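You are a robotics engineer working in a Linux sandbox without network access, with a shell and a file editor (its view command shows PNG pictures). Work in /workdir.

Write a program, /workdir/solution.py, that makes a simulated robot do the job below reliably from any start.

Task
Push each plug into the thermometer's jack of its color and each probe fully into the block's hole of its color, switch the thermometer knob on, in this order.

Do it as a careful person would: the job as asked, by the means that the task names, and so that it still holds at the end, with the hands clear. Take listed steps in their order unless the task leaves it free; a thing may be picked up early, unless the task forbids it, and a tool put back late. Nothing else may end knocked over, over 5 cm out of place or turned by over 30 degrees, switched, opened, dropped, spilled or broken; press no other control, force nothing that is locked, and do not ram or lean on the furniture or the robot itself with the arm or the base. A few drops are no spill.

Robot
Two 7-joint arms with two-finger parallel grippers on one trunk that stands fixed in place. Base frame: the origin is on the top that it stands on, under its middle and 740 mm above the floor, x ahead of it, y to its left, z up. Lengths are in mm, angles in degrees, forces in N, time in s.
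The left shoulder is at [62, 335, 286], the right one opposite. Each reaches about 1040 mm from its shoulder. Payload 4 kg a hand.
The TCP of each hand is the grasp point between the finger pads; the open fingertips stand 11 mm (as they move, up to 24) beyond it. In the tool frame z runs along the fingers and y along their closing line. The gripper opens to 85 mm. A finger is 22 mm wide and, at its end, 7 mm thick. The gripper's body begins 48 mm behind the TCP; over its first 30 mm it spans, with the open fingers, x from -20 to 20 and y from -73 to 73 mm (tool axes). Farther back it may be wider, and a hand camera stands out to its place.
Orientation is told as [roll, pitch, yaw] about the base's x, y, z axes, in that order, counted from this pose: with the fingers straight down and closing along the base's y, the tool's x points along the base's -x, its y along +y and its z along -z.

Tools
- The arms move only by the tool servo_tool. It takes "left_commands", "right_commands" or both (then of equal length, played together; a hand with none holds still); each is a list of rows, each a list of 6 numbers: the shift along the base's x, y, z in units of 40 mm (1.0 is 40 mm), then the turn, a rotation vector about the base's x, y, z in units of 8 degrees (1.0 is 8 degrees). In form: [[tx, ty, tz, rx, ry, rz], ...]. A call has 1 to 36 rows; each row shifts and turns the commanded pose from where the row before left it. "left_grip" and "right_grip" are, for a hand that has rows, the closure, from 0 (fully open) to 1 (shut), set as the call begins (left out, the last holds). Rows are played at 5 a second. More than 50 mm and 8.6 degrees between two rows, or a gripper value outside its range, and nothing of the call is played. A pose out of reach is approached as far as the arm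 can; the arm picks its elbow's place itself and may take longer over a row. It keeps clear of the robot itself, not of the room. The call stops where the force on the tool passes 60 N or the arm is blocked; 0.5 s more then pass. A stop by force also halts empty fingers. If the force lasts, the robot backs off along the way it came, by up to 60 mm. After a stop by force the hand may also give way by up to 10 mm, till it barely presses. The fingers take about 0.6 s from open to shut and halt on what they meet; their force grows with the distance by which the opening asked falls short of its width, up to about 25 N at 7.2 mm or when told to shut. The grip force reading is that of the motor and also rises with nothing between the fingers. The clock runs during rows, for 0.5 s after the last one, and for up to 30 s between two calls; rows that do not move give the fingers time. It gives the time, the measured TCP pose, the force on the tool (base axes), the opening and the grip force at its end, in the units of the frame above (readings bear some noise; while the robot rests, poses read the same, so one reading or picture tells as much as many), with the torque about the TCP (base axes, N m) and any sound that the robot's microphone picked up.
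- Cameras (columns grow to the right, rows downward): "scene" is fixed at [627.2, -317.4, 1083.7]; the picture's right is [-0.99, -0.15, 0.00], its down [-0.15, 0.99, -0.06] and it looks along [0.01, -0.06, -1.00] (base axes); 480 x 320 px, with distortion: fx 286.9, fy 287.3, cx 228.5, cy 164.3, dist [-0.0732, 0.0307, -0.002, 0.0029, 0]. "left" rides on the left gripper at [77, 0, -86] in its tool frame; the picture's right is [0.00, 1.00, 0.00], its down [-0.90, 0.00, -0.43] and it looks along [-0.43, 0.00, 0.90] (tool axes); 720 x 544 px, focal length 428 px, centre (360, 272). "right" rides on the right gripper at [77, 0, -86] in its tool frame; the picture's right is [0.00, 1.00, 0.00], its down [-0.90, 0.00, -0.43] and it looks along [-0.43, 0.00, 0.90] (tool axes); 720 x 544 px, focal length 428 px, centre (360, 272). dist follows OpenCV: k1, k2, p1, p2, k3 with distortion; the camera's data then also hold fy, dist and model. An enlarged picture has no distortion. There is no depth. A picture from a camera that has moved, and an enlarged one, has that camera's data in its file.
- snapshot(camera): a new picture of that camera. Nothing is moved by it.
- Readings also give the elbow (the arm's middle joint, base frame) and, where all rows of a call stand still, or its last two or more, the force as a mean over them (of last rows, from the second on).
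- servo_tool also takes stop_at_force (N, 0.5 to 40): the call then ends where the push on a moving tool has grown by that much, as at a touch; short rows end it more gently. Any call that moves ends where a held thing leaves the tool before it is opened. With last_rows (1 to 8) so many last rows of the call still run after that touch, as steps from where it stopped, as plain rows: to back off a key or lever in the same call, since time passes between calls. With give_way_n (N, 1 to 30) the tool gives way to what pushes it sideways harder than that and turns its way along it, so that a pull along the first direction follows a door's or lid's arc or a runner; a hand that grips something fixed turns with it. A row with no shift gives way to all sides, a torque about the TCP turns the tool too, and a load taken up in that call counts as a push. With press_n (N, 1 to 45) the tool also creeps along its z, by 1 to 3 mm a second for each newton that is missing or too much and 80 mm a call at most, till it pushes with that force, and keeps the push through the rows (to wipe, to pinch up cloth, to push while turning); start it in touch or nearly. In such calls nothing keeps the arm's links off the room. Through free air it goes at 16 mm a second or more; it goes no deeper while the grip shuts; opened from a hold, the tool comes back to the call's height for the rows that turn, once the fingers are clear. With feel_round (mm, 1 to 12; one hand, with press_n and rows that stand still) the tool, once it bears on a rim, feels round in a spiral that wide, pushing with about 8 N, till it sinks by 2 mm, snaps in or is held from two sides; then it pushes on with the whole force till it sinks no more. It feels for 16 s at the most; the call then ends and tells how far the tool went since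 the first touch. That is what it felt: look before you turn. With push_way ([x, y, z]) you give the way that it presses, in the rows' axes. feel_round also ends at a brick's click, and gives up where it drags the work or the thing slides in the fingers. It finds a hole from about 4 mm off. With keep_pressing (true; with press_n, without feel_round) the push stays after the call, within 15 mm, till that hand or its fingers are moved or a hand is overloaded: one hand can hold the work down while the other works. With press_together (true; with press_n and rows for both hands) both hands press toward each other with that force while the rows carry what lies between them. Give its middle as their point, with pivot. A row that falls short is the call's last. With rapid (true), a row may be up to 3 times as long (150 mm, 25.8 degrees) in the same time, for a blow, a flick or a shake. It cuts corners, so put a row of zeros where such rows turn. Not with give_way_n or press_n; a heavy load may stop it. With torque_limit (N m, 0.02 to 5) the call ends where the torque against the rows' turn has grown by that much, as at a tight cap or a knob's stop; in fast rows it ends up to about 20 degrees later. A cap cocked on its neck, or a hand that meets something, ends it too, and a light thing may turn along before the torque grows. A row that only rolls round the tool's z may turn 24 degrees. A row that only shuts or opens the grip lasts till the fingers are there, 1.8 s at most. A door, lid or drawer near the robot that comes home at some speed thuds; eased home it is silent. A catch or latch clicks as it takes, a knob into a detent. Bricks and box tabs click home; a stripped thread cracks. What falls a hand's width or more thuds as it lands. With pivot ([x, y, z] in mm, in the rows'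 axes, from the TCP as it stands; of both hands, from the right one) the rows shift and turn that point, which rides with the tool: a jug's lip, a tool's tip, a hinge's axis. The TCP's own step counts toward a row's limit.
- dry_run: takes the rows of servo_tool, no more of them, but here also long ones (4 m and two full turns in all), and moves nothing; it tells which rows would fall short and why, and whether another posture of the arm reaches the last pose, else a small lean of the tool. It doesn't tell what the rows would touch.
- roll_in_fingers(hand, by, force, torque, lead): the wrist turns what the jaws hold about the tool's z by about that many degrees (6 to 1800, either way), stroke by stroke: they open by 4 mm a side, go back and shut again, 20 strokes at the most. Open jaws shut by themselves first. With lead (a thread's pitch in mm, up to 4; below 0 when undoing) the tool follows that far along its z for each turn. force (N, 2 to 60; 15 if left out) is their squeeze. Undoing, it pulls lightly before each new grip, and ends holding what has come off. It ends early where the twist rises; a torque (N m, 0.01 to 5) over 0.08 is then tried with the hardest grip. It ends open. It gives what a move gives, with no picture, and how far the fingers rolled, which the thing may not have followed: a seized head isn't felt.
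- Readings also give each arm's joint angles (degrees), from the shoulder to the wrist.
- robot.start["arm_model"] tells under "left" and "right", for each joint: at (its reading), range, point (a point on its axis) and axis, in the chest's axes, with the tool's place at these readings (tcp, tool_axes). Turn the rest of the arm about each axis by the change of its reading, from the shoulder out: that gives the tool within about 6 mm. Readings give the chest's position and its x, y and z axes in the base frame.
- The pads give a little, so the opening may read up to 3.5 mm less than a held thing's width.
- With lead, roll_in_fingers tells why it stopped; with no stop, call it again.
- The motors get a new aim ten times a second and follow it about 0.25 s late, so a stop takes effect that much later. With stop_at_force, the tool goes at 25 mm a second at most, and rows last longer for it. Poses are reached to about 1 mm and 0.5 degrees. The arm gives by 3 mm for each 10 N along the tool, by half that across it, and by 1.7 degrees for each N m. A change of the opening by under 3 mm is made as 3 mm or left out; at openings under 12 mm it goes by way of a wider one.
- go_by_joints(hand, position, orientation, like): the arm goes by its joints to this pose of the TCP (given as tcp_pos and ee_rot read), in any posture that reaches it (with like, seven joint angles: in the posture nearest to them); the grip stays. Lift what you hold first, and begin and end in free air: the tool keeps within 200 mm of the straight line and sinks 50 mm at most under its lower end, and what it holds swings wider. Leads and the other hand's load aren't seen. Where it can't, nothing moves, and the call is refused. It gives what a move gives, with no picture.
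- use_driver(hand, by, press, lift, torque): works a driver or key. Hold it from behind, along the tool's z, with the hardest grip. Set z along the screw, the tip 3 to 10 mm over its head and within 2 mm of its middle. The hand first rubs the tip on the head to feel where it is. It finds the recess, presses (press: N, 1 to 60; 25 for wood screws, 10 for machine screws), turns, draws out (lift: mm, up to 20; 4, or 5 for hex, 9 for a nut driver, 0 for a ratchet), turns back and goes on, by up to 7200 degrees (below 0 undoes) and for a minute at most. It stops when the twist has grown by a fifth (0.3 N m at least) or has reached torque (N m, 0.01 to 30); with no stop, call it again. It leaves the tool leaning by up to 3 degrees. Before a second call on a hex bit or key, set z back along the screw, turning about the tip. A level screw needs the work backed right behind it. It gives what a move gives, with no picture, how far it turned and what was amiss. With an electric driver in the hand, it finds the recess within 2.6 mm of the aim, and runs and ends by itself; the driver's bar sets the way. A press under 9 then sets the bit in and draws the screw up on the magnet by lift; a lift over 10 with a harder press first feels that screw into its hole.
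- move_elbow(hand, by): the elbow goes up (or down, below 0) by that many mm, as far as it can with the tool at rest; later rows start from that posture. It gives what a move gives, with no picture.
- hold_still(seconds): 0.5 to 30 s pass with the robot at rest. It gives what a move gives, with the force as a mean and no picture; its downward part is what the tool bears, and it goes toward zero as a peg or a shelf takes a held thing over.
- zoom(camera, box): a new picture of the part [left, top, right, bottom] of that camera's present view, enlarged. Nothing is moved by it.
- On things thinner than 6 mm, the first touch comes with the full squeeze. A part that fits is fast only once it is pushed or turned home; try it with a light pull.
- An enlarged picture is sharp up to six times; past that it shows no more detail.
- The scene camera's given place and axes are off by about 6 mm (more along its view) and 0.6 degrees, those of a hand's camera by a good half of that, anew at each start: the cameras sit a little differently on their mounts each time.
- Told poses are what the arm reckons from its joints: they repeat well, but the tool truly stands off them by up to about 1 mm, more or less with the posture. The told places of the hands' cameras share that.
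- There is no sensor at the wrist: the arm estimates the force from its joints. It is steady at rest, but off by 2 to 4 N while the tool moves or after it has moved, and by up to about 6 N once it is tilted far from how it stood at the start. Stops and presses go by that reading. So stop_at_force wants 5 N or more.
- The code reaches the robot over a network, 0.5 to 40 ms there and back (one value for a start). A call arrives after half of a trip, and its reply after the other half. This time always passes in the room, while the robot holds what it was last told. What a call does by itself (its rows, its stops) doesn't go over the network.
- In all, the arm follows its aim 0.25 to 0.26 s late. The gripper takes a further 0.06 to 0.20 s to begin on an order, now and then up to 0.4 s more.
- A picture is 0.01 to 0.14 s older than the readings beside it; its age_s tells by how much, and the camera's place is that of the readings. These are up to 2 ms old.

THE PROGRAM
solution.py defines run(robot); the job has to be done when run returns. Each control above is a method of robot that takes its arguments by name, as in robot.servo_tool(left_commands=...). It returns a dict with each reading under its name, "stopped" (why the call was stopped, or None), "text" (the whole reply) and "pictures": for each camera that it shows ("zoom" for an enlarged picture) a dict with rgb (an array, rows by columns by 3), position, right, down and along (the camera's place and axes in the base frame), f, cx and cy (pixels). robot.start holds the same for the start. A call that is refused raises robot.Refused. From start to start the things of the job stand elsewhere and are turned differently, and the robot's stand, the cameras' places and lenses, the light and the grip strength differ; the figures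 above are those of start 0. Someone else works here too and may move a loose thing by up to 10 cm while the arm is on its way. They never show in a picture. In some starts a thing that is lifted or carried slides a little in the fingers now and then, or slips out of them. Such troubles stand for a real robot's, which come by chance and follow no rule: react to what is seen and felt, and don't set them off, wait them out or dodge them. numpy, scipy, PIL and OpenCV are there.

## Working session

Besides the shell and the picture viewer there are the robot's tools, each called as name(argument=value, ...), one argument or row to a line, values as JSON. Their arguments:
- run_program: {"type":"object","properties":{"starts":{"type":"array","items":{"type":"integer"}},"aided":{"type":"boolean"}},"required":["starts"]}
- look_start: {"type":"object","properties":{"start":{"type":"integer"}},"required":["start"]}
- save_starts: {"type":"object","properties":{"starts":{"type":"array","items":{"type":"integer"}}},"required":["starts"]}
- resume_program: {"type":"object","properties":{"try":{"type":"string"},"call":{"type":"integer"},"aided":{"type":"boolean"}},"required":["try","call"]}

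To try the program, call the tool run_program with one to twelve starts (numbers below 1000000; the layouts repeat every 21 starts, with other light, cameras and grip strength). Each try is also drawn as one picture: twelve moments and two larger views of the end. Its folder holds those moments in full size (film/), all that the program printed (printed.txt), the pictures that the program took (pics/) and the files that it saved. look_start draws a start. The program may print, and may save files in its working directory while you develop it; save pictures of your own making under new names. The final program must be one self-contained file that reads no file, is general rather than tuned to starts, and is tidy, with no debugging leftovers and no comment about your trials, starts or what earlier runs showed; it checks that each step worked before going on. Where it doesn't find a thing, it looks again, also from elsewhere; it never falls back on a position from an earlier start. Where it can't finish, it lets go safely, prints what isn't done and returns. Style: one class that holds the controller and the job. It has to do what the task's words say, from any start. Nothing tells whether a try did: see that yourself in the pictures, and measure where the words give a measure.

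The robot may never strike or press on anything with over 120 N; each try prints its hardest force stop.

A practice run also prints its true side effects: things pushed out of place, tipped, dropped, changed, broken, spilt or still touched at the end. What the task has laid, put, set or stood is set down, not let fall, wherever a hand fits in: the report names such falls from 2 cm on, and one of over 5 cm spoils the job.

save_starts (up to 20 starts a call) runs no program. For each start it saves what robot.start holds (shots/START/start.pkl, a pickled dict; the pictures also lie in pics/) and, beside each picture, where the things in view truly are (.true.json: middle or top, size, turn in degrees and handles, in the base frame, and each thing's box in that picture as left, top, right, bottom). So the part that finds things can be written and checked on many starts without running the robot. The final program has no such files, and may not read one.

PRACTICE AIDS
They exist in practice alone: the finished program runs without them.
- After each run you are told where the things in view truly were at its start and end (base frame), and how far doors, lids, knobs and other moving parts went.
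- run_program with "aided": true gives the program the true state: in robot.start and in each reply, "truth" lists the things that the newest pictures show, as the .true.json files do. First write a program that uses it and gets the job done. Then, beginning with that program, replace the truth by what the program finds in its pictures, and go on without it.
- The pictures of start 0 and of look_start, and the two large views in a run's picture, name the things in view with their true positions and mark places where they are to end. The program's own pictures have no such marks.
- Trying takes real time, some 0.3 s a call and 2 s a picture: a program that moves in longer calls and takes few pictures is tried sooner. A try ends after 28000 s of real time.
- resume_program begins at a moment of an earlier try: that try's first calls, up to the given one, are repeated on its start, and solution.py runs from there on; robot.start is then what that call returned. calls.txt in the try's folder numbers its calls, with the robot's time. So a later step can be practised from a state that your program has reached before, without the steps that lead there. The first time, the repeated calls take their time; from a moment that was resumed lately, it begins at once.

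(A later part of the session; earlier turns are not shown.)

run_program(
  starts=[0,1,4,5,8,10],
  aided=true,
)

```text
start 0: the program ran to its end; ended at 724 s after 410 calls; force stops 0; side effects: none; picture: runs/011_start0/film.png
truly, at the start (base frame, mm): red lead middle [872.0, -500.0, 2.0]; red plug middle [793.0, -599.0, 6.0], turned -49.0 degrees; red probe middle [738.0, -589.0, 7.0], turned -49.0 degrees; yellow lead middle [829.0, -430.0, 2.0]; yellow plug middle [749.0, -528.0, 6.0], turned -48.0 degrees; yellow probe middle [695.0, -518.0, 7.0], turned -48.0 degrees; green lead middle [477.0, -141.0, 2.0]; green plug middle [405.0, -246.0, 6.0], turned -44.0 degrees; green probe middle [351.0, -240.0, 7.0], turned -44.0 degrees; blue lead middle [939.0, -522.0, 2.0]; blue plug middle [893.0, -640.0, 6.0], turned -31.0 degrees; blue probe middle [838.0, -647.0, 7.0], turned -31.0 degrees; purple lead middle [573.0, -187.0, 2.0]; purple plug middle [492.0, -285.0, 6.0], turned -49.0 degrees; purple probe middle [438.0, -275.0, 7.0], turned -49.0 degrees; thermometer knob middle [666.0, -441.0, 43.0], turned to 0.0 degrees (shut 0.0, open 90.0)
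truly, at the end (base frame, mm): red lead middle [641.0, -278.0, 103.0]; red probe middle [675.0, -234.0, 89.0], turned -93.0 degrees; yellow lead middle [667.0, -260.0, 75.0]; yellow probe middle [778.0, -221.0, 7.0], turned -144.0 degrees; green lead middle [550.0, -280.0, 31.0]; green plug middle [594.0, -403.0, 49.0], turned -37.0 degrees; green probe middle [343.0, -226.0, 7.0], turned -95.0 degrees; blue lead middle [661.0, -325.0, 103.0]; blue probe middle [752.0, -333.0, 70.0], turned -139.0 degrees; purple lead middle [621.0, -331.0, 32.0]; purple plug middle [650.0, -466.0, 46.0], turned -54.0 degrees; purple probe middle [426.0, -259.0, 7.0], turned -92.0 degrees; thermometer knob middle [608.0, -496.0, 43.0], turned to 0.0 degrees (shut 0.0, open 90.0); probe block middle [727.0, -300.0, 40.0], turned -52.0 degrees; meat thermometer middle [572.0, -423.0, 17.0], turned -48.0 degrees
truly, parts that move: thermometer knob turns from 0 (shut) to 90 (open) degrees: 0 at the start, 0 to 0.3 on the way, 0 at the end
purple plug True 1.25; green plug False 4.75; yellow plug False 3.75; red plug True 1.5; blue plug True 1.0; blue probe True -0.25; red probe False 19.5; yellow probe there is no way to grip it
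yellow probe it is not to be seen
yellow probe there is no way to grip it
ENDED Setback('given up')
real 842 s

start 1: the program ran to its end; ended at 538 s after 308 calls; force stops 0; side effects: th yellow lead is still touched; picture: runs/011_start1/film.png
truly, at the start (base frame, mm): red lead middle [849.0, -498.0, 2.0]; red plug middle [788.0, -608.0, 6.0], turned -39.0 degrees; red probe middle [732.0, -607.0, 7.0], turned -39.0 degrees; yellow lead middle [836.0, -367.0, 2.0]; yellow plug middle [798.0, -488.0, 6.0], turned -27.0 degrees; yellow probe middle [744.0, -498.0, 7.0], turned -27.0 degrees; green lead middle [579.0, -88.0, 2.0]; green plug middle [504.0, -190.0, 6.0], turned -46.0 degrees; green probe middle [450.0, -183.0, 7.0], turned -46.0 degrees; blue lead middle [990.0, -508.0, 2.0]; blue plug middle [937.0, -622.0, 6.0], turned -35.0 degrees; blue probe middle [882.0, -626.0, 7.0], turned -35.0 degrees; purple lead middle [580.0, -186.0, 2.0]; purple plug middle [504.0, -287.0, 6.0], turned -46.0 degrees; purple probe middle [450.0, -279.0, 7.0], turned -46.0 degrees; thermometer knob middle [660.0, -455.0, 43.0], turned to 0.0 degrees (shut 0.0, open 90.0)
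truly, at the end (base frame, mm): red lead middle [645.0, -321.0, 108.0]; red plug middle [584.0, -317.0, 48.0], turned -82.0 degrees; red probe middle [648.0, -217.0, 70.0], turned 174.0 degrees; yellow lead middle [720.0, -404.0, 60.0]; yellow plug middle [609.0, -350.0, 46.0], turned -48.0 degrees; yellow probe middle [721.0, -448.0, 32.0], turned 99.0 degrees; green lead middle [614.0, -288.0, 43.0]; green plug middle [634.0, -384.0, 46.0], turned -53.0 degrees; green probe middle [448.0, -161.0, 7.0], turned 48.0 degrees; blue lead middle [688.0, -401.0, 84.0]; blue plug middle [659.0, -418.0, 46.0], turned -23.0 degrees; blue probe middle [724.0, -317.0, 70.0], turned -99.0 degrees; purple lead middle [540.0, -327.0, 32.0]; purple plug middle [431.0, -324.0, 7.0], turned 154.0 degrees; purple probe middle [442.0, -257.0, 6.0], turned 36.0 degrees; thermometer knob middle [638.0, -477.0, 43.0], turned to 0.0 degrees (shut 0.0, open 90.0)
truly, parts that move: thermometer knob turns from 0 (shut) to 90 (open) degrees: 0 at the start, 0 to 0.7 on the way, 0 at the end
purple plug False None; green plug True 1.0; yellow plug True 1.0; red plug True 1.25; blue plug True 1.25; blue probe True 0.25; red probe True 0.0; yellow probe it lies otherwise than it seemed
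yellow probe it lies otherwise than it seemed
yellow probe it lies otherwise than it seemed
ENDED Setback('given up')
real 577 s

start 4: the program ran to its end; ended at 437 s after 254 calls; force stops 0; side effects: none; picture: runs/011_start4/film.png
truly, at the start (base frame, mm): red lead middle [862.0, -489.0, 2.0]; red plug middle [794.0, -596.0, 6.0], turned -42.0 degrees; red probe middle [738.0, -591.0, 7.0], turned -42.0 degrees; yellow lead middle [809.0, -405.0, 2.0]; yellow plug middle [752.0, -518.0, 6.0], turned -36.0 degrees; yellow probe middle [698.0, -520.0, 7.0], turned -36.0 degrees; green lead middle [485.0, -105.0, 2.0]; green plug middle [436.0, -222.0, 6.0], turned -32.0 degrees; green probe middle [382.0, -227.0, 7.0], turned -32.0 degrees; blue lead middle [956.0, -502.0, 2.0]; blue plug middle [898.0, -614.0, 6.0], turned -37.0 degrees; blue probe middle [843.0, -615.0, 7.0], turned -37.0 degrees; purple lead middle [530.0, -179.0, 2.0]; purple plug middle [484.0, -297.0, 6.0], turned -31.0 degrees; purple probe middle [429.0, -304.0, 7.0], turned -31.0 degrees; thermometer knob middle [654.0, -453.0, 43.0], turned to 0.0 degrees (shut 0.0, open 90.0)
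truly, at the end (base frame, mm): red lead middle [647.0, -416.0, 50.0]; red probe middle [724.0, -578.0, 7.0], turned 165.0 degrees; yellow lead middle [706.0, -358.0, 72.0]; yellow probe middle [708.0, -518.0, 6.0], turned -20.0 degrees; green lead middle [575.0, -265.0, 40.0]; green plug middle [631.0, -362.0, 46.0], turned -44.0 degrees; green probe middle [372.0, -195.0, 7.0], turned 69.0 degrees; blue lead middle [710.0, -519.0, 31.0]; blue plug middle [659.0, -393.0, 46.0], turned -57.0 degrees; blue probe middle [830.0, -523.0, 7.0], turned 162.0 degrees; purple lead middle [620.0, -305.0, 46.0]; purple plug middle [687.0, -424.0, 46.0], turned -53.0 degrees; purple probe middle [414.0, -292.0, 7.0], turned -72.0 degrees; thermometer knob middle [644.0, -455.0, 43.0], turned to 0.0 degrees (shut 0.0, open 90.0); meat thermometer middle [609.0, -382.0, 17.0], turned -48.0 degrees; probe block middle [706.0, -263.0, 40.0], turned -44.0 degrees
truly, parts that move: thermometer knob turns from 0 (shut) to 90 (open) degrees: 0 at the start, 0 to 0.2 on the way, 0 at the end
purple plug True 1.5; green plug True 1.5; yellow plug True 1.0; red plug True 0.5; blue plug True 1.25; blue probe the hand does not get where it is sent
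blue probe the hand does not get where it is sent
blue probe the hand does not get where it is sent
ENDED Setback('given up')
real 382 s

start 5: the program ran to its end; ended at 845 s after 489 calls; force stops 0; side effects: none; picture: runs/011_start5/film.png
truly, at the start (base frame, mm): red lead middle [870.0, -482.0, 3.0]; red plug middle [799.0, -586.0, 6.0], turned -44.0 degrees; red probe middle [743.0, -581.0, 7.0], turned -44.0 degrees; yellow lead middle [819.0, -419.0, 2.0]; yellow plug middle [751.0, -526.0, 6.0], turned -41.0 degrees; yellow probe middle [697.0, -524.0, 7.0], turned -41.0 degrees; green lead middle [551.0, -45.0, 2.0]; green plug middle [509.0, -164.0, 6.0], turned -29.0 degrees; green probe middle [454.0, -173.0, 7.0], turned -29.0 degrees; blue lead middle [943.0, -489.0, 3.0]; blue plug middle [934.0, -615.0, 6.0], turned -12.0 degrees; blue probe middle [883.0, -639.0, 7.0], turned -17.0 degrees; purple lead middle [641.0, -117.0, 2.0]; purple plug middle [575.0, -218.0, 6.0], turned -43.0 degrees; purple probe middle [521.0, -213.0, 7.0], turned -43.0 degrees; thermometer knob middle [656.0, -459.0, 43.0], turned to 0.0 degrees (shut 0.0, open 90.0)
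truly, at the end (base frame, mm): red lead middle [665.0, -311.0, 94.0]; red plug middle [568.0, -314.0, 46.0], turned -31.0 degrees; red probe middle [655.0, -232.0, 70.0], turned -174.0 degrees; yellow lead middle [679.0, -335.0, 94.0]; yellow plug middle [599.0, -342.0, 46.0], turned -42.0 degrees; yellow probe middle [685.0, -261.0, 70.0], turned -109.0 degrees; green lead middle [658.0, -281.0, 98.0]; green plug middle [629.0, -371.0, 46.0], turned -44.0 degrees; green probe middle [715.0, -291.0, 70.0], turned 148.0 degrees; blue lead middle [726.0, -377.0, 78.0]; blue plug middle [660.0, -400.0, 46.0], turned 149.0 degrees; blue probe middle [745.0, -320.0, 70.0], turned -2.0 degrees; purple lead middle [709.0, -347.0, 83.0]; purple plug middle [691.0, -428.0, 46.0], turned -52.0 degrees; purple probe middle [775.0, -350.0, 70.0], turned -92.0 degrees; thermometer knob middle [651.0, -462.0, 43.0], turned to 90.0 degrees (shut 0.0, open 90.0)
truly, parts that move: thermometer knob turns from 0 (shut) to 90 (open) degrees: 0 at the start, 0 to 90 on the way, 90 at the end
purple plug True 0.75; green plug True 0.75; yellow plug True 0.25; red plug it does not come to lie well
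red plug True 1.25; blue plug True 0.0; blue probe True 0.25; red probe True 0.0; yellow probe True -0.25; green probe True 0.5; purple probe True 0.75; real 966 s

start 8: the program ran to its end; ended at 261 s after 143 calls; force stops 0; side effects: th purple plug on the floor; th purple probe on the floor; picture: runs/011_start8/film.png
truly, at the start (base frame, mm): red lead middle [881.0, -444.0, 2.0]; red plug middle [823.0, -556.0, 6.0], turned -35.0 degrees; red probe middle [768.0, -559.0, 7.0], turned -35.0 degrees; yellow lead middle [813.0, -426.0, 2.0]; yellow plug middle [739.0, -529.0, 6.0], turned -45.0 degrees; yellow probe middle [685.0, -523.0, 7.0], turned -45.0 degrees; green lead middle [503.0, -115.0, 2.0]; green plug middle [436.0, -222.0, 6.0], turned -42.0 degrees; green probe middle [381.0, -218.0, 7.0], turned -42.0 degrees; blue lead middle [954.0, -449.0, 2.0]; blue plug middle [940.0, -575.0, 6.0], turned -16.0 degrees; blue probe middle [889.0, -596.0, 7.0], turned -16.0 degrees; purple lead middle [561.0, -198.0, 2.0]; purple plug middle [494.0, -306.0, 6.0], turned -41.0 degrees; purple probe middle [440.0, -303.0, 7.0], turned -41.0 degrees; thermometer knob middle [654.0, -453.0, 43.0], turned to 0.0 degrees (shut 0.0, open 90.0)
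truly, at the end (base frame, mm): red lead middle [881.0, -444.0, 2.0]; red plug middle [823.0, -556.0, 6.0], turned -35.0 degrees; red probe middle [768.0, -559.0, 7.0], turned -35.0 degrees; yellow lead middle [813.0, -426.0, 2.0]; yellow plug middle [739.0, -529.0, 6.0], turned -45.0 degrees; yellow probe middle [685.0, -523.0, 7.0], turned -45.0 degrees; green lead middle [481.0, -138.0, 2.0]; green plug middle [402.0, -249.0, 6.0], turned -38.0 degrees; green probe middle [370.0, -235.0, 7.0], turned -40.0 degrees; blue lead middle [954.0, -449.0, 2.0]; blue plug middle [940.0, -575.0, 6.0], turned -16.0 degrees; blue probe middle [889.0, -596.0, 7.0], turned -16.0 degrees; purple lead middle [272.0, -360.0, -736.0]; purple plug middle [171.0, -440.0, -734.0], turned 178.0 degrees; purple probe middle [431.0, -493.0, -733.0], turned -118.0 degrees; thermometer knob middle [653.0, -453.0, 43.0], turned to 0.0 degrees (shut 0.0, open 90.0)
truly, parts that move: thermometer knob turns from 0 (shut) to 90 (open) degrees: 0 at the start, 0 to 0 on the way, 0 at the end
purple plug the fingers did not close on it
purple plug it is not to be seen
purple plug it is not to be seen
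ENDED Setback('given up')
real 161 s

start 10: the program ran to its end; ended at 294 s after 173 calls; force stops 0; side effects: none; picture: runs/011_start10/film.png
truly, at the start (base frame, mm): red lead middle [841.0, -501.0, 2.0]; red plug middle [776.0, -610.0, 6.0], turned -41.0 degrees; red probe middle [721.0, -607.0, 7.0], turned -41.0 degrees; yellow lead middle [821.0, -390.0, 2.0]; yellow plug middle [767.0, -504.0, 6.0], turned -35.0 degrees; yellow probe middle [712.0, -507.0, 7.0], turned -35.0 degrees; green lead middle [525.0, -117.0, 2.0]; green plug middle [454.0, -221.0, 6.0], turned -44.0 degrees; green probe middle [399.0, -216.0, 7.0], turned -44.0 degrees; blue lead middle [964.0, -551.0, 2.0]; blue plug middle [881.0, -648.0, 6.0], turned -50.0 degrees; blue probe middle [827.0, -636.0, 7.0], turned -50.0 degrees; purple lead middle [542.0, -191.0, 2.0]; purple plug middle [481.0, -302.0, 6.0], turned -38.0 degrees; purple probe middle [427.0, -303.0, 7.0], turned -38.0 degrees; thermometer knob middle [652.0, -444.0, 43.0], turned to 0.0 degrees (shut 0.0, open 90.0)
truly, at the end (base frame, mm): red lead middle [841.0, -501.0, 2.0]; red plug middle [776.0, -610.0, 6.0], turned -41.0 degrees; red probe middle [721.0, -607.0, 7.0], turned -41.0 degrees; yellow lead middle [644.0, -336.0, 62.0]; yellow probe middle [717.0, -503.0, 7.0], turned -163.0 degrees; green lead middle [570.0, -283.0, 39.0]; green plug middle [593.0, -388.0, 47.0], turned -37.0 degrees; green probe middle [394.0, -191.0, 7.0], turned 62.0 degrees; blue lead middle [964.0, -551.0, 2.0]; blue plug middle [881.0, -648.0, 6.0], turned -50.0 degrees; blue probe middle [827.0, -636.0, 7.0], turned -50.0 degrees; purple lead middle [601.0, -313.0, 39.0];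 purple plug middle [652.0, -448.0, 46.0], turned -89.0 degrees; purple probe middle [404.0, -297.0, 7.0], turned -65.0 degrees; thermometer knob middle [611.0, -481.0, 43.0], turned to 0.3 degrees (shut 0.0, open 90.0); meat thermometer middle [573.0, -409.0, 17.0], turned -45.0 degrees
truly, parts that move: thermometer knob turns from 0 (shut) to 90 (open) degrees: 0 at the start, 0 to 1.6 on the way, 0.3 at the end
purple plug True 1.0; green plug True 2.5; yellow plug True 1.25; red plug the hand does not get where it is sent
red plug the hand does not get where it is sent
red plug the hand does not get where it is sent
ENDED Setback('given up')
real 229 s
```

```bash
cd /workdir; wc -l src/*.py; ls runs; cat build.sh; cat src/a_head.py src/a2_init.py src/b_geom.py
```

```text
   15 src/a2_init.py
   38 src/a_head.py
   41 src/b_geom.py
  361 src/c_see.py
  315 src/d_move.py
  371 src/e_job.py
   11 src/x_order.py
   64 src/z_dev.py
 1216 total
003_start0
004_start0
005_start12
006_start21
007_start0
007_start10
007_start14
007_start16
007_start17
007_start19
007_start22
007_start26
007_start3
007_start4
007_start5
007_start9
008_start0
008_start4
009_start0
009_start10
009_start4
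010_start0
010_start1
010_start10
010_start4
010_start5
010_start8
011_start0
011_start1
011_start10
011_start4
011_start5
011_start8
#!/bin/bash
cd /workdir/src
cat a_head.py a2_init.py b_geom.py c_see.py d_move.py e_job.py > ../tmp/job.py
if [ "$1" = final ]; then cp ../tmp/job.py ../solution.py; else cat ../tmp/job.py z_dev.py $1 > ../solution.py; fi
python3 -m py_compile ../solution.py && wc -l ../solution.py
"""Plugs five leads into a thermometer, stands their probes in a block and switches it on.

The right arm does the work and finds everything with its hand camera. A plug or probe (a
"part") is gripped from above with the hand leaning toward its cord, so that it can be stood
upright with the hand clear of the work. A part that lies out of reach for that grip is first
fetched and laid down in front of the thermometer. Lengths are in mm and angles in degrees.
"""
from contextlib import suppress
from itertools import product
from types import SimpleNamespace as Record

import cv2
import numpy as np
from scipy.optimize import least_squares
from scipy.spatial.transform import Rotation

UP = np.array([0.0, 0.0, 1.0])


class ThermometerJob:
    # Each colour's hue, its tolerance and its vividness, in log-chroma.
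    COLOURS = {"red": (8, 26, 0.62), "yellow": (265, 32, 0.42), "green": (200, 36, 0.50),
               "blue": (132, 28, 0.40), "purple": (70, 32, 0.50)}
    # Blurred against wood, these colours pass through grey and lose so many pixels at an edge.
    THINNING = {"blue": 0.7}
    # The parts: radius and half length of the body, and length of the pin or needle.
    PARTS = {"plug": Record(radius=6.0, half=14.0, pin=14.0),
             "probe": Record(radius=7.0, half=20.0, pin=70.0)}
    # Thermometer and block: height, and reach in front of and behind the row of sockets.
    RACKS = {"plug": Record(top=34.0, front=84.0, back=20.0),
             "probe": Record(top=80.0, front=30.0, back=30.0)}
    RACK_HALF, SOCKET_STEP, DISC_RADIUS = 115.0, 42.0, 14.0
    KNOB_PLACE, KNOB_TOP = (78.0, -52.0), 53.0
    TABLE_DEPTH = 425.0
    # How far apart a lead's ends may be with its cord slack, and how high the parts are carried.
    SLACK_REACH, CARRY_HEIGHT = 270.0, {"plug": 110.0, "probe": 190.0}
    CAMERA = np.array([77.0, 0.0, -86.0])

    class Setback(Exception):
        """A step did not work out and has to be tried afresh."""

    def __init__(self, robot):
        self.robot = robot
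        model = robot.start["arm_model"]["right"]
        joints = np.array(model["point"] + [model["tcp"]]) + robot.start["chest position"]
        self.shoulder = np.array([*joints[0, :2], joints[1, 2]])
        self.upper, self.fore, self.hand = np.linalg.norm(np.diff(joints[1::2], axis=0), axis=1)
        self.mount = np.zeros(6)
        self.table, self.overview = None, []
        self.held, self.held_width, self.source, self.snapped = None, 0.0, None, False
        self.racks, self.loose, self.seated = {}, {}, set()
        self.read(robot.start)

    # ------------------------------------------------------------------ geometry

    @staticmethod
    def unit(vector):
        return vector / np.linalg.norm(vector, axis=-1, keepdims=True)

    @staticmethod
    def heading(angle):
        angle = np.radians(angle)
        return np.stack([np.cos(angle), np.sin(angle), np.zeros_like(angle)], -1)

    @staticmethod
    def bearing(vector):
        return float(np.degrees(np.arctan2(vector[1], vector[0])))

    @staticmethod
    def wrap(angle):
        return (angle + 180) % 360 - 180

    @staticmethod
    def turn(axis, angle):
        return Rotation.from_rotvec(np.radians(angle) * np.asarray(axis, float)).as_matrix()

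    @staticmethod
    def angle_between(a, b):
        return float(np.degrees(np.arctan2(np.linalg.norm(np.cross(a, b)), a @ b)))

    @staticmethod
    def leaning(axis, side, lean):
        """Tool axes for a hand on `side` of a rod, leaning toward `axis`, its camera's side."""
        cos, sin = np.cos(np.radians(lean)), np.sin(np.radians(lean))
        x, z = axis * cos - side * sin, -side * cos - axis * sin
        return np.stack([x, np.cross(z, x), z], 1)

    def on_rack(self, rack, along, behind=0.0):
        """A point of a rack's top, measured from the middle of its row of sockets."""
        return rack.centre + along * self.heading(rack.yaw) + behind * self.heading(rack.yaw + 90)

    def socket(self, rack, colour):
        return self.on_rack(rack, (rack.order.index(colour) - 2) * self.SOCKET_STEP)
```

```bash
cd /workdir; cat src/d_move.py
```

```text
    # ------------------------------------------------------------------ reach and clearance

    def posture(self, pose, spare=0.0):
        """Joint angles for a pose with the forearm unrolled; None near a limit or singularity."""
        tcp, axes = pose
        line = tcp - self.hand * axes[:, 2] - self.shoulder
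        reach = np.linalg.norm(line)
        if not 300 < reach < self.upper + self.fore - 9 - spare:
            return None
        at_shoulder, at_wrist = (np.degrees(np.arccos((a * a + reach ** 2 - b * b) / (2 * a * reach)))
                                 for a, b in ((self.upper, self.fore), (self.fore, self.upper)))
        bend = self.angle_between(line, axes[:, 2]) - at_wrist
        if not -40 < bend < 112 - spare / 2:
            return None
        hinge = self.unit(np.cross(line, axes[:, 2]))
        arm = self.turn(hinge, -at_shoulder) @ line / reach
        roll = np.degrees(np.arctan2(axes[:, 0] @ hinge, -axes[:, 1] @ hinge))
        if abs(roll) > 160 - spare or arm[2] < -0.2:
            return None
        swing = self.bearing(arm)
        twist = np.degrees(np.arctan2(hinge @ np.cross(self.heading(swing + 90), arm),
                                      hinge @ self.heading(swing + 90)))
        return np.array([swing, self.angle_between(arm, UP), twist, at_shoulder + at_wrist, 0, bend, roll])

    def strain(self, pose):
        """A cost for poses close to the shoulder or with a straight wrist, where the arm writhes."""
        joints = self.posture(pose)
        return 1.5 * max(0, joints[3] - 108) + 0.5 * max(0, 10 - joints[5])

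    def hand_balls(self, opening):
        """Balls (x, y, z, radius in the tool frame) that cover the fingers, and the rest."""
        tip, half = self.finger_reach(opening), opening / 2
        fingers = [(x, side * (half + 3.5), tip - z, 4.5)
                   for x, side, z in product((-7, 0, 7), (-1, 1), (4, 12, 20, 28))]
        body = [(0, side * y, z, radius) for side in (-1, 1) for y, z, radius in (
            (half + 9, tip - 32, 12), (half + 17, tip - 54, 14), (half / 2 + 38, -55, 15),
            (52, -74, 17), (24, -68, 21), (0, -68, 21))]
        body += [(x, y, z, 6) for x, y, z in product((75, 93), (-9, 9), (-106, -84))]
        body += [(58, y, -148, 26) for y in (-26, 0, 26)]
        body += [(-42, y, z, 15) for y, z in product((-10, 10), (-97, -120))]
        body += [(0, 0, -z, 46) for z in range(125, 330, 40)]
        return np.array(fingers, float), np.array(body, float)

    def rod_distance(self, points, part):
        """How far points are from a part's surface."""
        size = self.PARTS[part.kind]
        offset = points - part.centre
        along = offset @ part.axis
        return np.min([np.linalg.norm(offset - np.clip(along, low, high)[:, None] * part.axis, axis=1) - radius
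                       for low, high, radius in ((3 - size.half, size.half, size.radius),
                                                 (-size.half - size.pin, size.half + 10, 2.2))], 0)

    def clearance(self, pose, balls, table=True):
        """The least gap between balls on the tool and the table, wall, racks and seated parts."""
        points = pose[0] + balls[:, :3] @ pose[1].T
        gaps = [points[:, 2] if table else np.full(len(points), np.inf)]
        if self.table:
            inward = (points - self.table.front) @ self.table.inward
            gaps.append(self.TABLE_DEPTH - inward)
            # Nothing is known of the room beside the table, so the arm does not stretch out there.
            gaps.append(np.maximum(inward + 50, 735 - np.linalg.norm((points - self.shoulder)[:, :2], axis=1)))
        boxes = [(self.on_rack(rack, 0, (rack.back - rack.front) / 2), rack.yaw, self.RACK_HALF,
                  (rack.back + rack.front) / 2, rack.top) for rack in self.racks.values()]
        if "plug" in self.racks:
            meter = self.racks["plug"]
            boxes.append((self.on_rack(meter, *self.KNOB_PLACE), meter.yaw, 8, 15, self.KNOB_TOP))
        for centre, yaw, length, width, top in boxes:
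            local = np.abs((points - centre) @ self.turn(UP, yaw)) - (length, width, 0)
            local[:, 2] = points[:, 2] - top
            gaps.append(np.linalg.norm(np.maximum(local, 0), axis=1) + np.minimum(local.max(1), 0))
        gaps += [self.rod_distance(points, self.seated_part(*name)) for name in self.seated]
        return float((np.min(gaps, 0) - balls[:, 3]).min())

    @staticmethod
    def between(start, end, about, step, turn=7.5):
        """Poses from after `start` up to `end` that carry the tool's point `about` straight."""
        first, last = (tcp + axes @ about for tcp, axes in (start, end))
        spin = Rotation.from_matrix(end[1] @ start[1].T).as_rotvec(degrees=True)
        length = np.linalg.norm(last - first) + np.radians(np.linalg.norm(spin)) * np.linalg.norm(about)
        count = int(max(1, np.ceil(length / step), np.ceil(np.linalg.norm(spin) / turn)))
        shares = np.arange(1, count + 1) / count
        turned = Rotation.from_rotvec(np.outer(shares, spin), degrees=True).as_matrix() @ start[1]
        return [(first + share * (last - first) - axes @ about, axes) for share, axes in zip(shares, turned)]

    def drawn_in(self, poses, about, centre, limit):
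        """The poses, shifted level so that the tool's point `about` strays no farther from
        `centre` than `limit`, or than it is in the first or last of them."""
        offsets = [tcp + axes @ about - centre for tcp, axes in poses]
        limit = max(limit, np.linalg.norm(offsets[0]), np.linalg.norm(offsets[-1]))
        excess = [np.linalg.norm(offset[:2]) - np.sqrt(max(limit ** 2 - offset[2] ** 2, 0)) for offset in offsets]
        return [(tcp - max(over, 0) * self.unit(offset * (1, 1, 0)), axes)
                for (tcp, axes), offset, over in zip(poses, offsets, excess)]

    def route(self, goal, height):
        """Poses that lead to the goal at `height` or as much above it as needed; None if none."""
        start, balls = (self.tcp, self.axes), np.vstack(self.hand_balls(self.opening))
        if self.held:
            size = self.PARTS[self.held.kind]
            rod = self.held.centre + np.outer(np.linspace(2 - size.half - size.pin, size.half, 9), self.held.axis)
            balls = np.vstack([balls, np.c_[rod, np.full(9, 3.0)]])
        margin = min(8.0, self.clearance(start, balls) - 1.5, self.clearance(goal, balls) - 1.5)
        middle = (start[0] + goal[0]) / 2
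        outward = self.unit((middle - self.shoulder) * (1, 1, 0))
        upright = (self.shoulder * (1, 1, 0) + outward * min(540, (middle - self.shoulder) @ outward)
                   + middle[2] * UP, self.leaning(outward, UP, 0))
        for via, rise, draw in product(([], [upright]), (0, 30, 70, 120, 180), (0, 60)):
            level = max(height, min(start[0][2], goal[0][2])) + rise
            stops = [start]
            for tcp, axes in [start] + via + [goal]:
                lift = max(level - tcp[2], 0)
                back = self.unit((self.shoulder - tcp) * (1, 1, 0)) * min(draw, lift / 2)
                stops.append((tcp + lift * UP + back, axes))
            stops.append(goal)
            poses = [start] + [pose for a, b in zip(stops, stops[1:]) if a[0] is not b[0]
                               for pose in self.between(a, b, np.zeros(3), 22 if self.held else 36)]
            poses = self.drawn_in(poses, -self.hand * UP, self.shoulder, self.upper + self.fore - 25)
            if self.held and (self.held.colour, "plug") in self.seated:
                poses = self.drawn_in(poses, self.held.centre + 30 * self.held.axis,
                                      self.socket(self.racks["plug"], self.held.colour) + 40 * UP, self.SLACK_REACH)
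            poses = [pose for a, b in zip(poses, poses[1:]) for pose in self.between(a, b, np.zeros(3), 45, 8)]
            joints = [self.posture(pose) for pose in poses]
            wound = np.sum(self.wrap(np.diff([self.bearing(axes[:, 1]) for _, axes in poses])))
            if (all(q is not None for q in joints[6:] + joints[-1:]) and not (self.held and abs(wound) > 190)
                    and np.all(np.abs(np.diff([q[6] for q in joints if q is not None])) < 60)
                    and all(self.clearance(pose, balls) >= margin for pose in poses)):
                return poses
        return None

    # ------------------------------------------------------------------ motion

    def read(self, reply):
        self.tcp = np.array(reply["right_tcp_pos"], float)
        self.axes = (Rotation.from_euler("xyz", reply["right_ee_rot"], degrees=True).as_matrix()
                     @ np.diag([-1.0, 1.0, -1.0]))
        self.opening, self.joints = reply["right_grip_width"], reply["right_joint angles"]
        return reply

    def play(self, poses, rest=0, **options):
        """Leads the tool through poses, then rests for some rows. Returns the last reply."""
        rows, (tcp, axes) = [], (self.tcp, self.axes)
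        for pose in poses:
            spin = Rotation.from_matrix(pose[1] @ axes.T).as_rotvec(degrees=True)
            rows.append([*((pose[0] - tcp) / 40).tolist(), *(spin / 8).tolist()])
            tcp, axes = pose
        rows += [[0.0] * 6] * rest
        for first in range(0, len(rows), 36):
            reply = self.read(self.robot.servo_tool(right_commands=rows[first:first + 36], **options))
            self.snapped |= "snap" in reply["text"]
            if reply["stopped"]:
                break
        return reply

    def move(self, pose, step=20.0, about=(0.0, 0.0, 0.0), **options):
        return self.play(self.between((self.tcp, self.axes), pose, np.array(about), step), **options)

    def shift(self, offset, step=20.0, **options):
        return self.move((self.tcp + offset, self.axes), step, **options)

    def settle(self, pose, about):
        """Moves to a pose and trims what the arm misses sideways at the tool's point `about`."""
        self.move(pose, about=about, rest=1)
        for _ in range(2):
            miss = (pose[0] + pose[1] @ about - self.tcp - self.axes @ about) * (1, 1, 0)
            if np.linalg.norm(miss) < 0.8:
                break
            self.shift(miss, rest=1)

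    def open_to(self, width):
        return self.play([], rest=3, right_grip=float(np.clip(1 - width / 85, 0, 1)))

    def lower(self, depth, early):
        """Lowers the hand till it touches something. True if it did.

        The force reading can jump as the arm sets off, so a touch in the first `early` mm
        only counts when it comes again.
        """
        top = self.tcp[2]
        for _ in range(3):
            touched = self.shift((top - depth - self.tcp[2]) * UP, 3, stop_at_force=6)["stopped"]
            if not touched or top - self.tcp[2] > early:
                break
        return bool(touched)

    def travel(self, goal, height=0.0):
        """Goes to a pose by a clear route."""
        for _ in range(3):
            poses = self.route(goal, height)
            if poses:
                self.play(poses, rest=1)
                self.check_hold()
                if np.linalg.norm(self.tcp - goal[0]) < 5 and np.trace(self.axes.T @ goal[1]) > 2.997:
                    return
            self.unwind(self.tcp * (1, 1, 0) + max(self.tcp[2], 190) * UP, self.axes)
        raise self.Setback("the hand does not get where it is sent")

    def unwind(self, tcp, axes):
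        """Lifts the hand and takes it to a pose, or near it, with the arm in its usual posture."""
        self.shift(max(0, 190 - self.tcp[2]) * UP)
        angles = Rotation.from_matrix(axes @ np.diag([-1.0, 1.0, -1.0])).as_euler("xyz", degrees=True)
        for draw in (0, 60, 120):
            place = tcp + draw * self.unit((self.shoulder - tcp) * (1, 1, 0))
            joints = self.posture((place, axes))
            if joints is None:
                continue
            for like in (joints.tolist(), self.joints):
                with suppress(self.robot.Refused):
                    self.read(self.robot.go_by_joints(hand="right", position=place.tolist(),
                                                      orientation=angles.tolist(), like=like))
                    return

    def go_home(self):
        """Takes the empty hand up and back over the table's edge, with the elbow overhead."""
        outward = self.unit((self.racks["plug"].centre - self.shoulder) * (1, 1, 0))
        home = self.shoulder + 390 * outward + 50 * UP, self.leaning(outward, UP, 0)
        with suppress(self.Setback):
            self.travel(home, self.safe_height())
        if np.abs(self.posture(home) - self.joints).max() > 60:
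            self.unwind(*home)

    def check_hold(self):
        if self.held and self.opening < 0.6 * self.held_width:
            raise self.Setback("it slipped from the fingers")

    # ------------------------------------------------------------------ looking about

    def look(self):
        return self.view_of(self.robot.snapshot(camera="right")["pictures"]["right"])

    def safe_height(self):
        """How high the empty hand travels to pass over the cords of what is seated."""
        return max([120.0] + [self.RACKS[kind].top + 150 for _, kind in self.seated])

    def look_at(self, target, distance, tilt=12.0, swing=0.0):
        """Takes a picture of a place from about that distance, tilt and swing round it."""
        home = self.table.yaw - 90 if self.table else self.bearing(self.shoulder - target)
        balls = np.vstack(self.hand_balls(self.opening))
        choices = product((0, 40, 90, 160), (0, -12, 12, 24), (0, -25, 25, -50, 50, -75))
        for farther, steeper, aside in sorted(choices, key=lambda c: c[0] / 3 + abs(c[1]) + abs(c[2]) / 3):
            side, slant = self.heading(home + swing + aside), np.radians(tilt + steeper)
            axes = self.leaning(UP, side, 74.5 - tilt - steeper)
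            camera = target + (distance + farther) * (UP * np.cos(slant) + side * np.sin(slant))
            pose = camera - axes @ self.CAMERA, axes
            if (self.posture(pose, 10) is not None and self.clearance(pose, balls) > 30
                    and self.route(pose, self.safe_height())):
                self.travel(pose, self.safe_height())
                return self.look()
        raise self.Setback("no place to look from")

    def update_racks(self, view):
        """Measures anew the racks that the view shows, and returns their kinds."""
        seen = set()
        for kind, rack in self.racks.items():
            for half in (10, 130):
                found = self.find_rack(view, kind, rack.centre, half, rack)
                found = found and self.refine_rack(view, found)
                if found:
                    self.racks[kind] = found
                    seen.add(kind)
                    break
        return seen

    def survey(self):
        """Finds the thermometer, the block and the table, and calibrates the hand camera."""
        for direction in (5, -20, 30, 5):
            target = (self.shoulder + 520 * self.heading(direction)) * (1, 1, 0)
            view = self.look_at(target, 520, 10 if direction else 25)
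            racks = {kind: self.find_rack(view, kind, target, 320) for kind in self.RACKS}
            table = all(racks.values()) and self.find_table(view, racks["plug"])
            if table:
                break
        else:
            raise self.Setback("the thermometer and the block are not to be seen")
        self.racks, self.table = racks, table
        views, sightings = [view], [(view, rack) for rack in racks.values()]
        for distance, tilt, swing in ((300, 15, 0), (300, 8, 45), (280, 25, -60), (240, 42, 0)):
            views.append(self.look_at(sum(rack.centre for rack in self.racks.values()) / 2, distance, tilt, swing))
            sightings += [(views[-1], self.racks[kind]) for kind in self.update_racks(views[-1])]
        mount, error = self.calibrate(sightings)
        if error > 1.2:
            raise self.Setback("the pictures of the sockets do not agree")
        self.mount = mount
        for view in views:
            view.origin, view.axes = self.mounted(view, mount)
        self.update_racks(views[1])
        self.table = self.find_table(views[0], self.racks["plug"]) or self.table

    def note_parts(self, view, colours):
        """Remembers where the view shows loose parts, and returns the names of those."""
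        found = {}
        for colour in colours:
            for part in reversed(self.find_parts(view, colour)):
                found[colour, part.kind] = part
        self.loose.update(found)
        return set(found)

    def table_point(self, along, inward):
        """A point of the table, measured along it from the thermometer and in from its edge."""
        middle = (self.racks["plug"].centre - self.table.front) @ self.table.along
        return self.table.front + (middle + along) * self.table.along + inward * self.table.inward

    def sweep(self, wanted):
        """Looks over the table, part by part, till all the wanted parts have been seen."""
        self.loose, self.overview = {}, []
        if self.joints[1] < -20:
            self.go_home()
        for along, inward, distance, tilt, swing in ((-90, 190, 460, 8, 0), (230, 180, 430, 15, -30),
                                                     (0, 230, 380, 0, 0), (-200, 200, 380, 15, 40),
                                                     (380, 220, 400, 20, -45), (0, 80, 380, 25, 0)):
            view = self.look_at(self.table_point(along, inward), distance, tilt, swing)
            self.update_racks(view)
            self.note_parts(view, self.COLOURS)
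            self.overview.append(view)
            if set(wanted) <= set(self.loose):
                break
```

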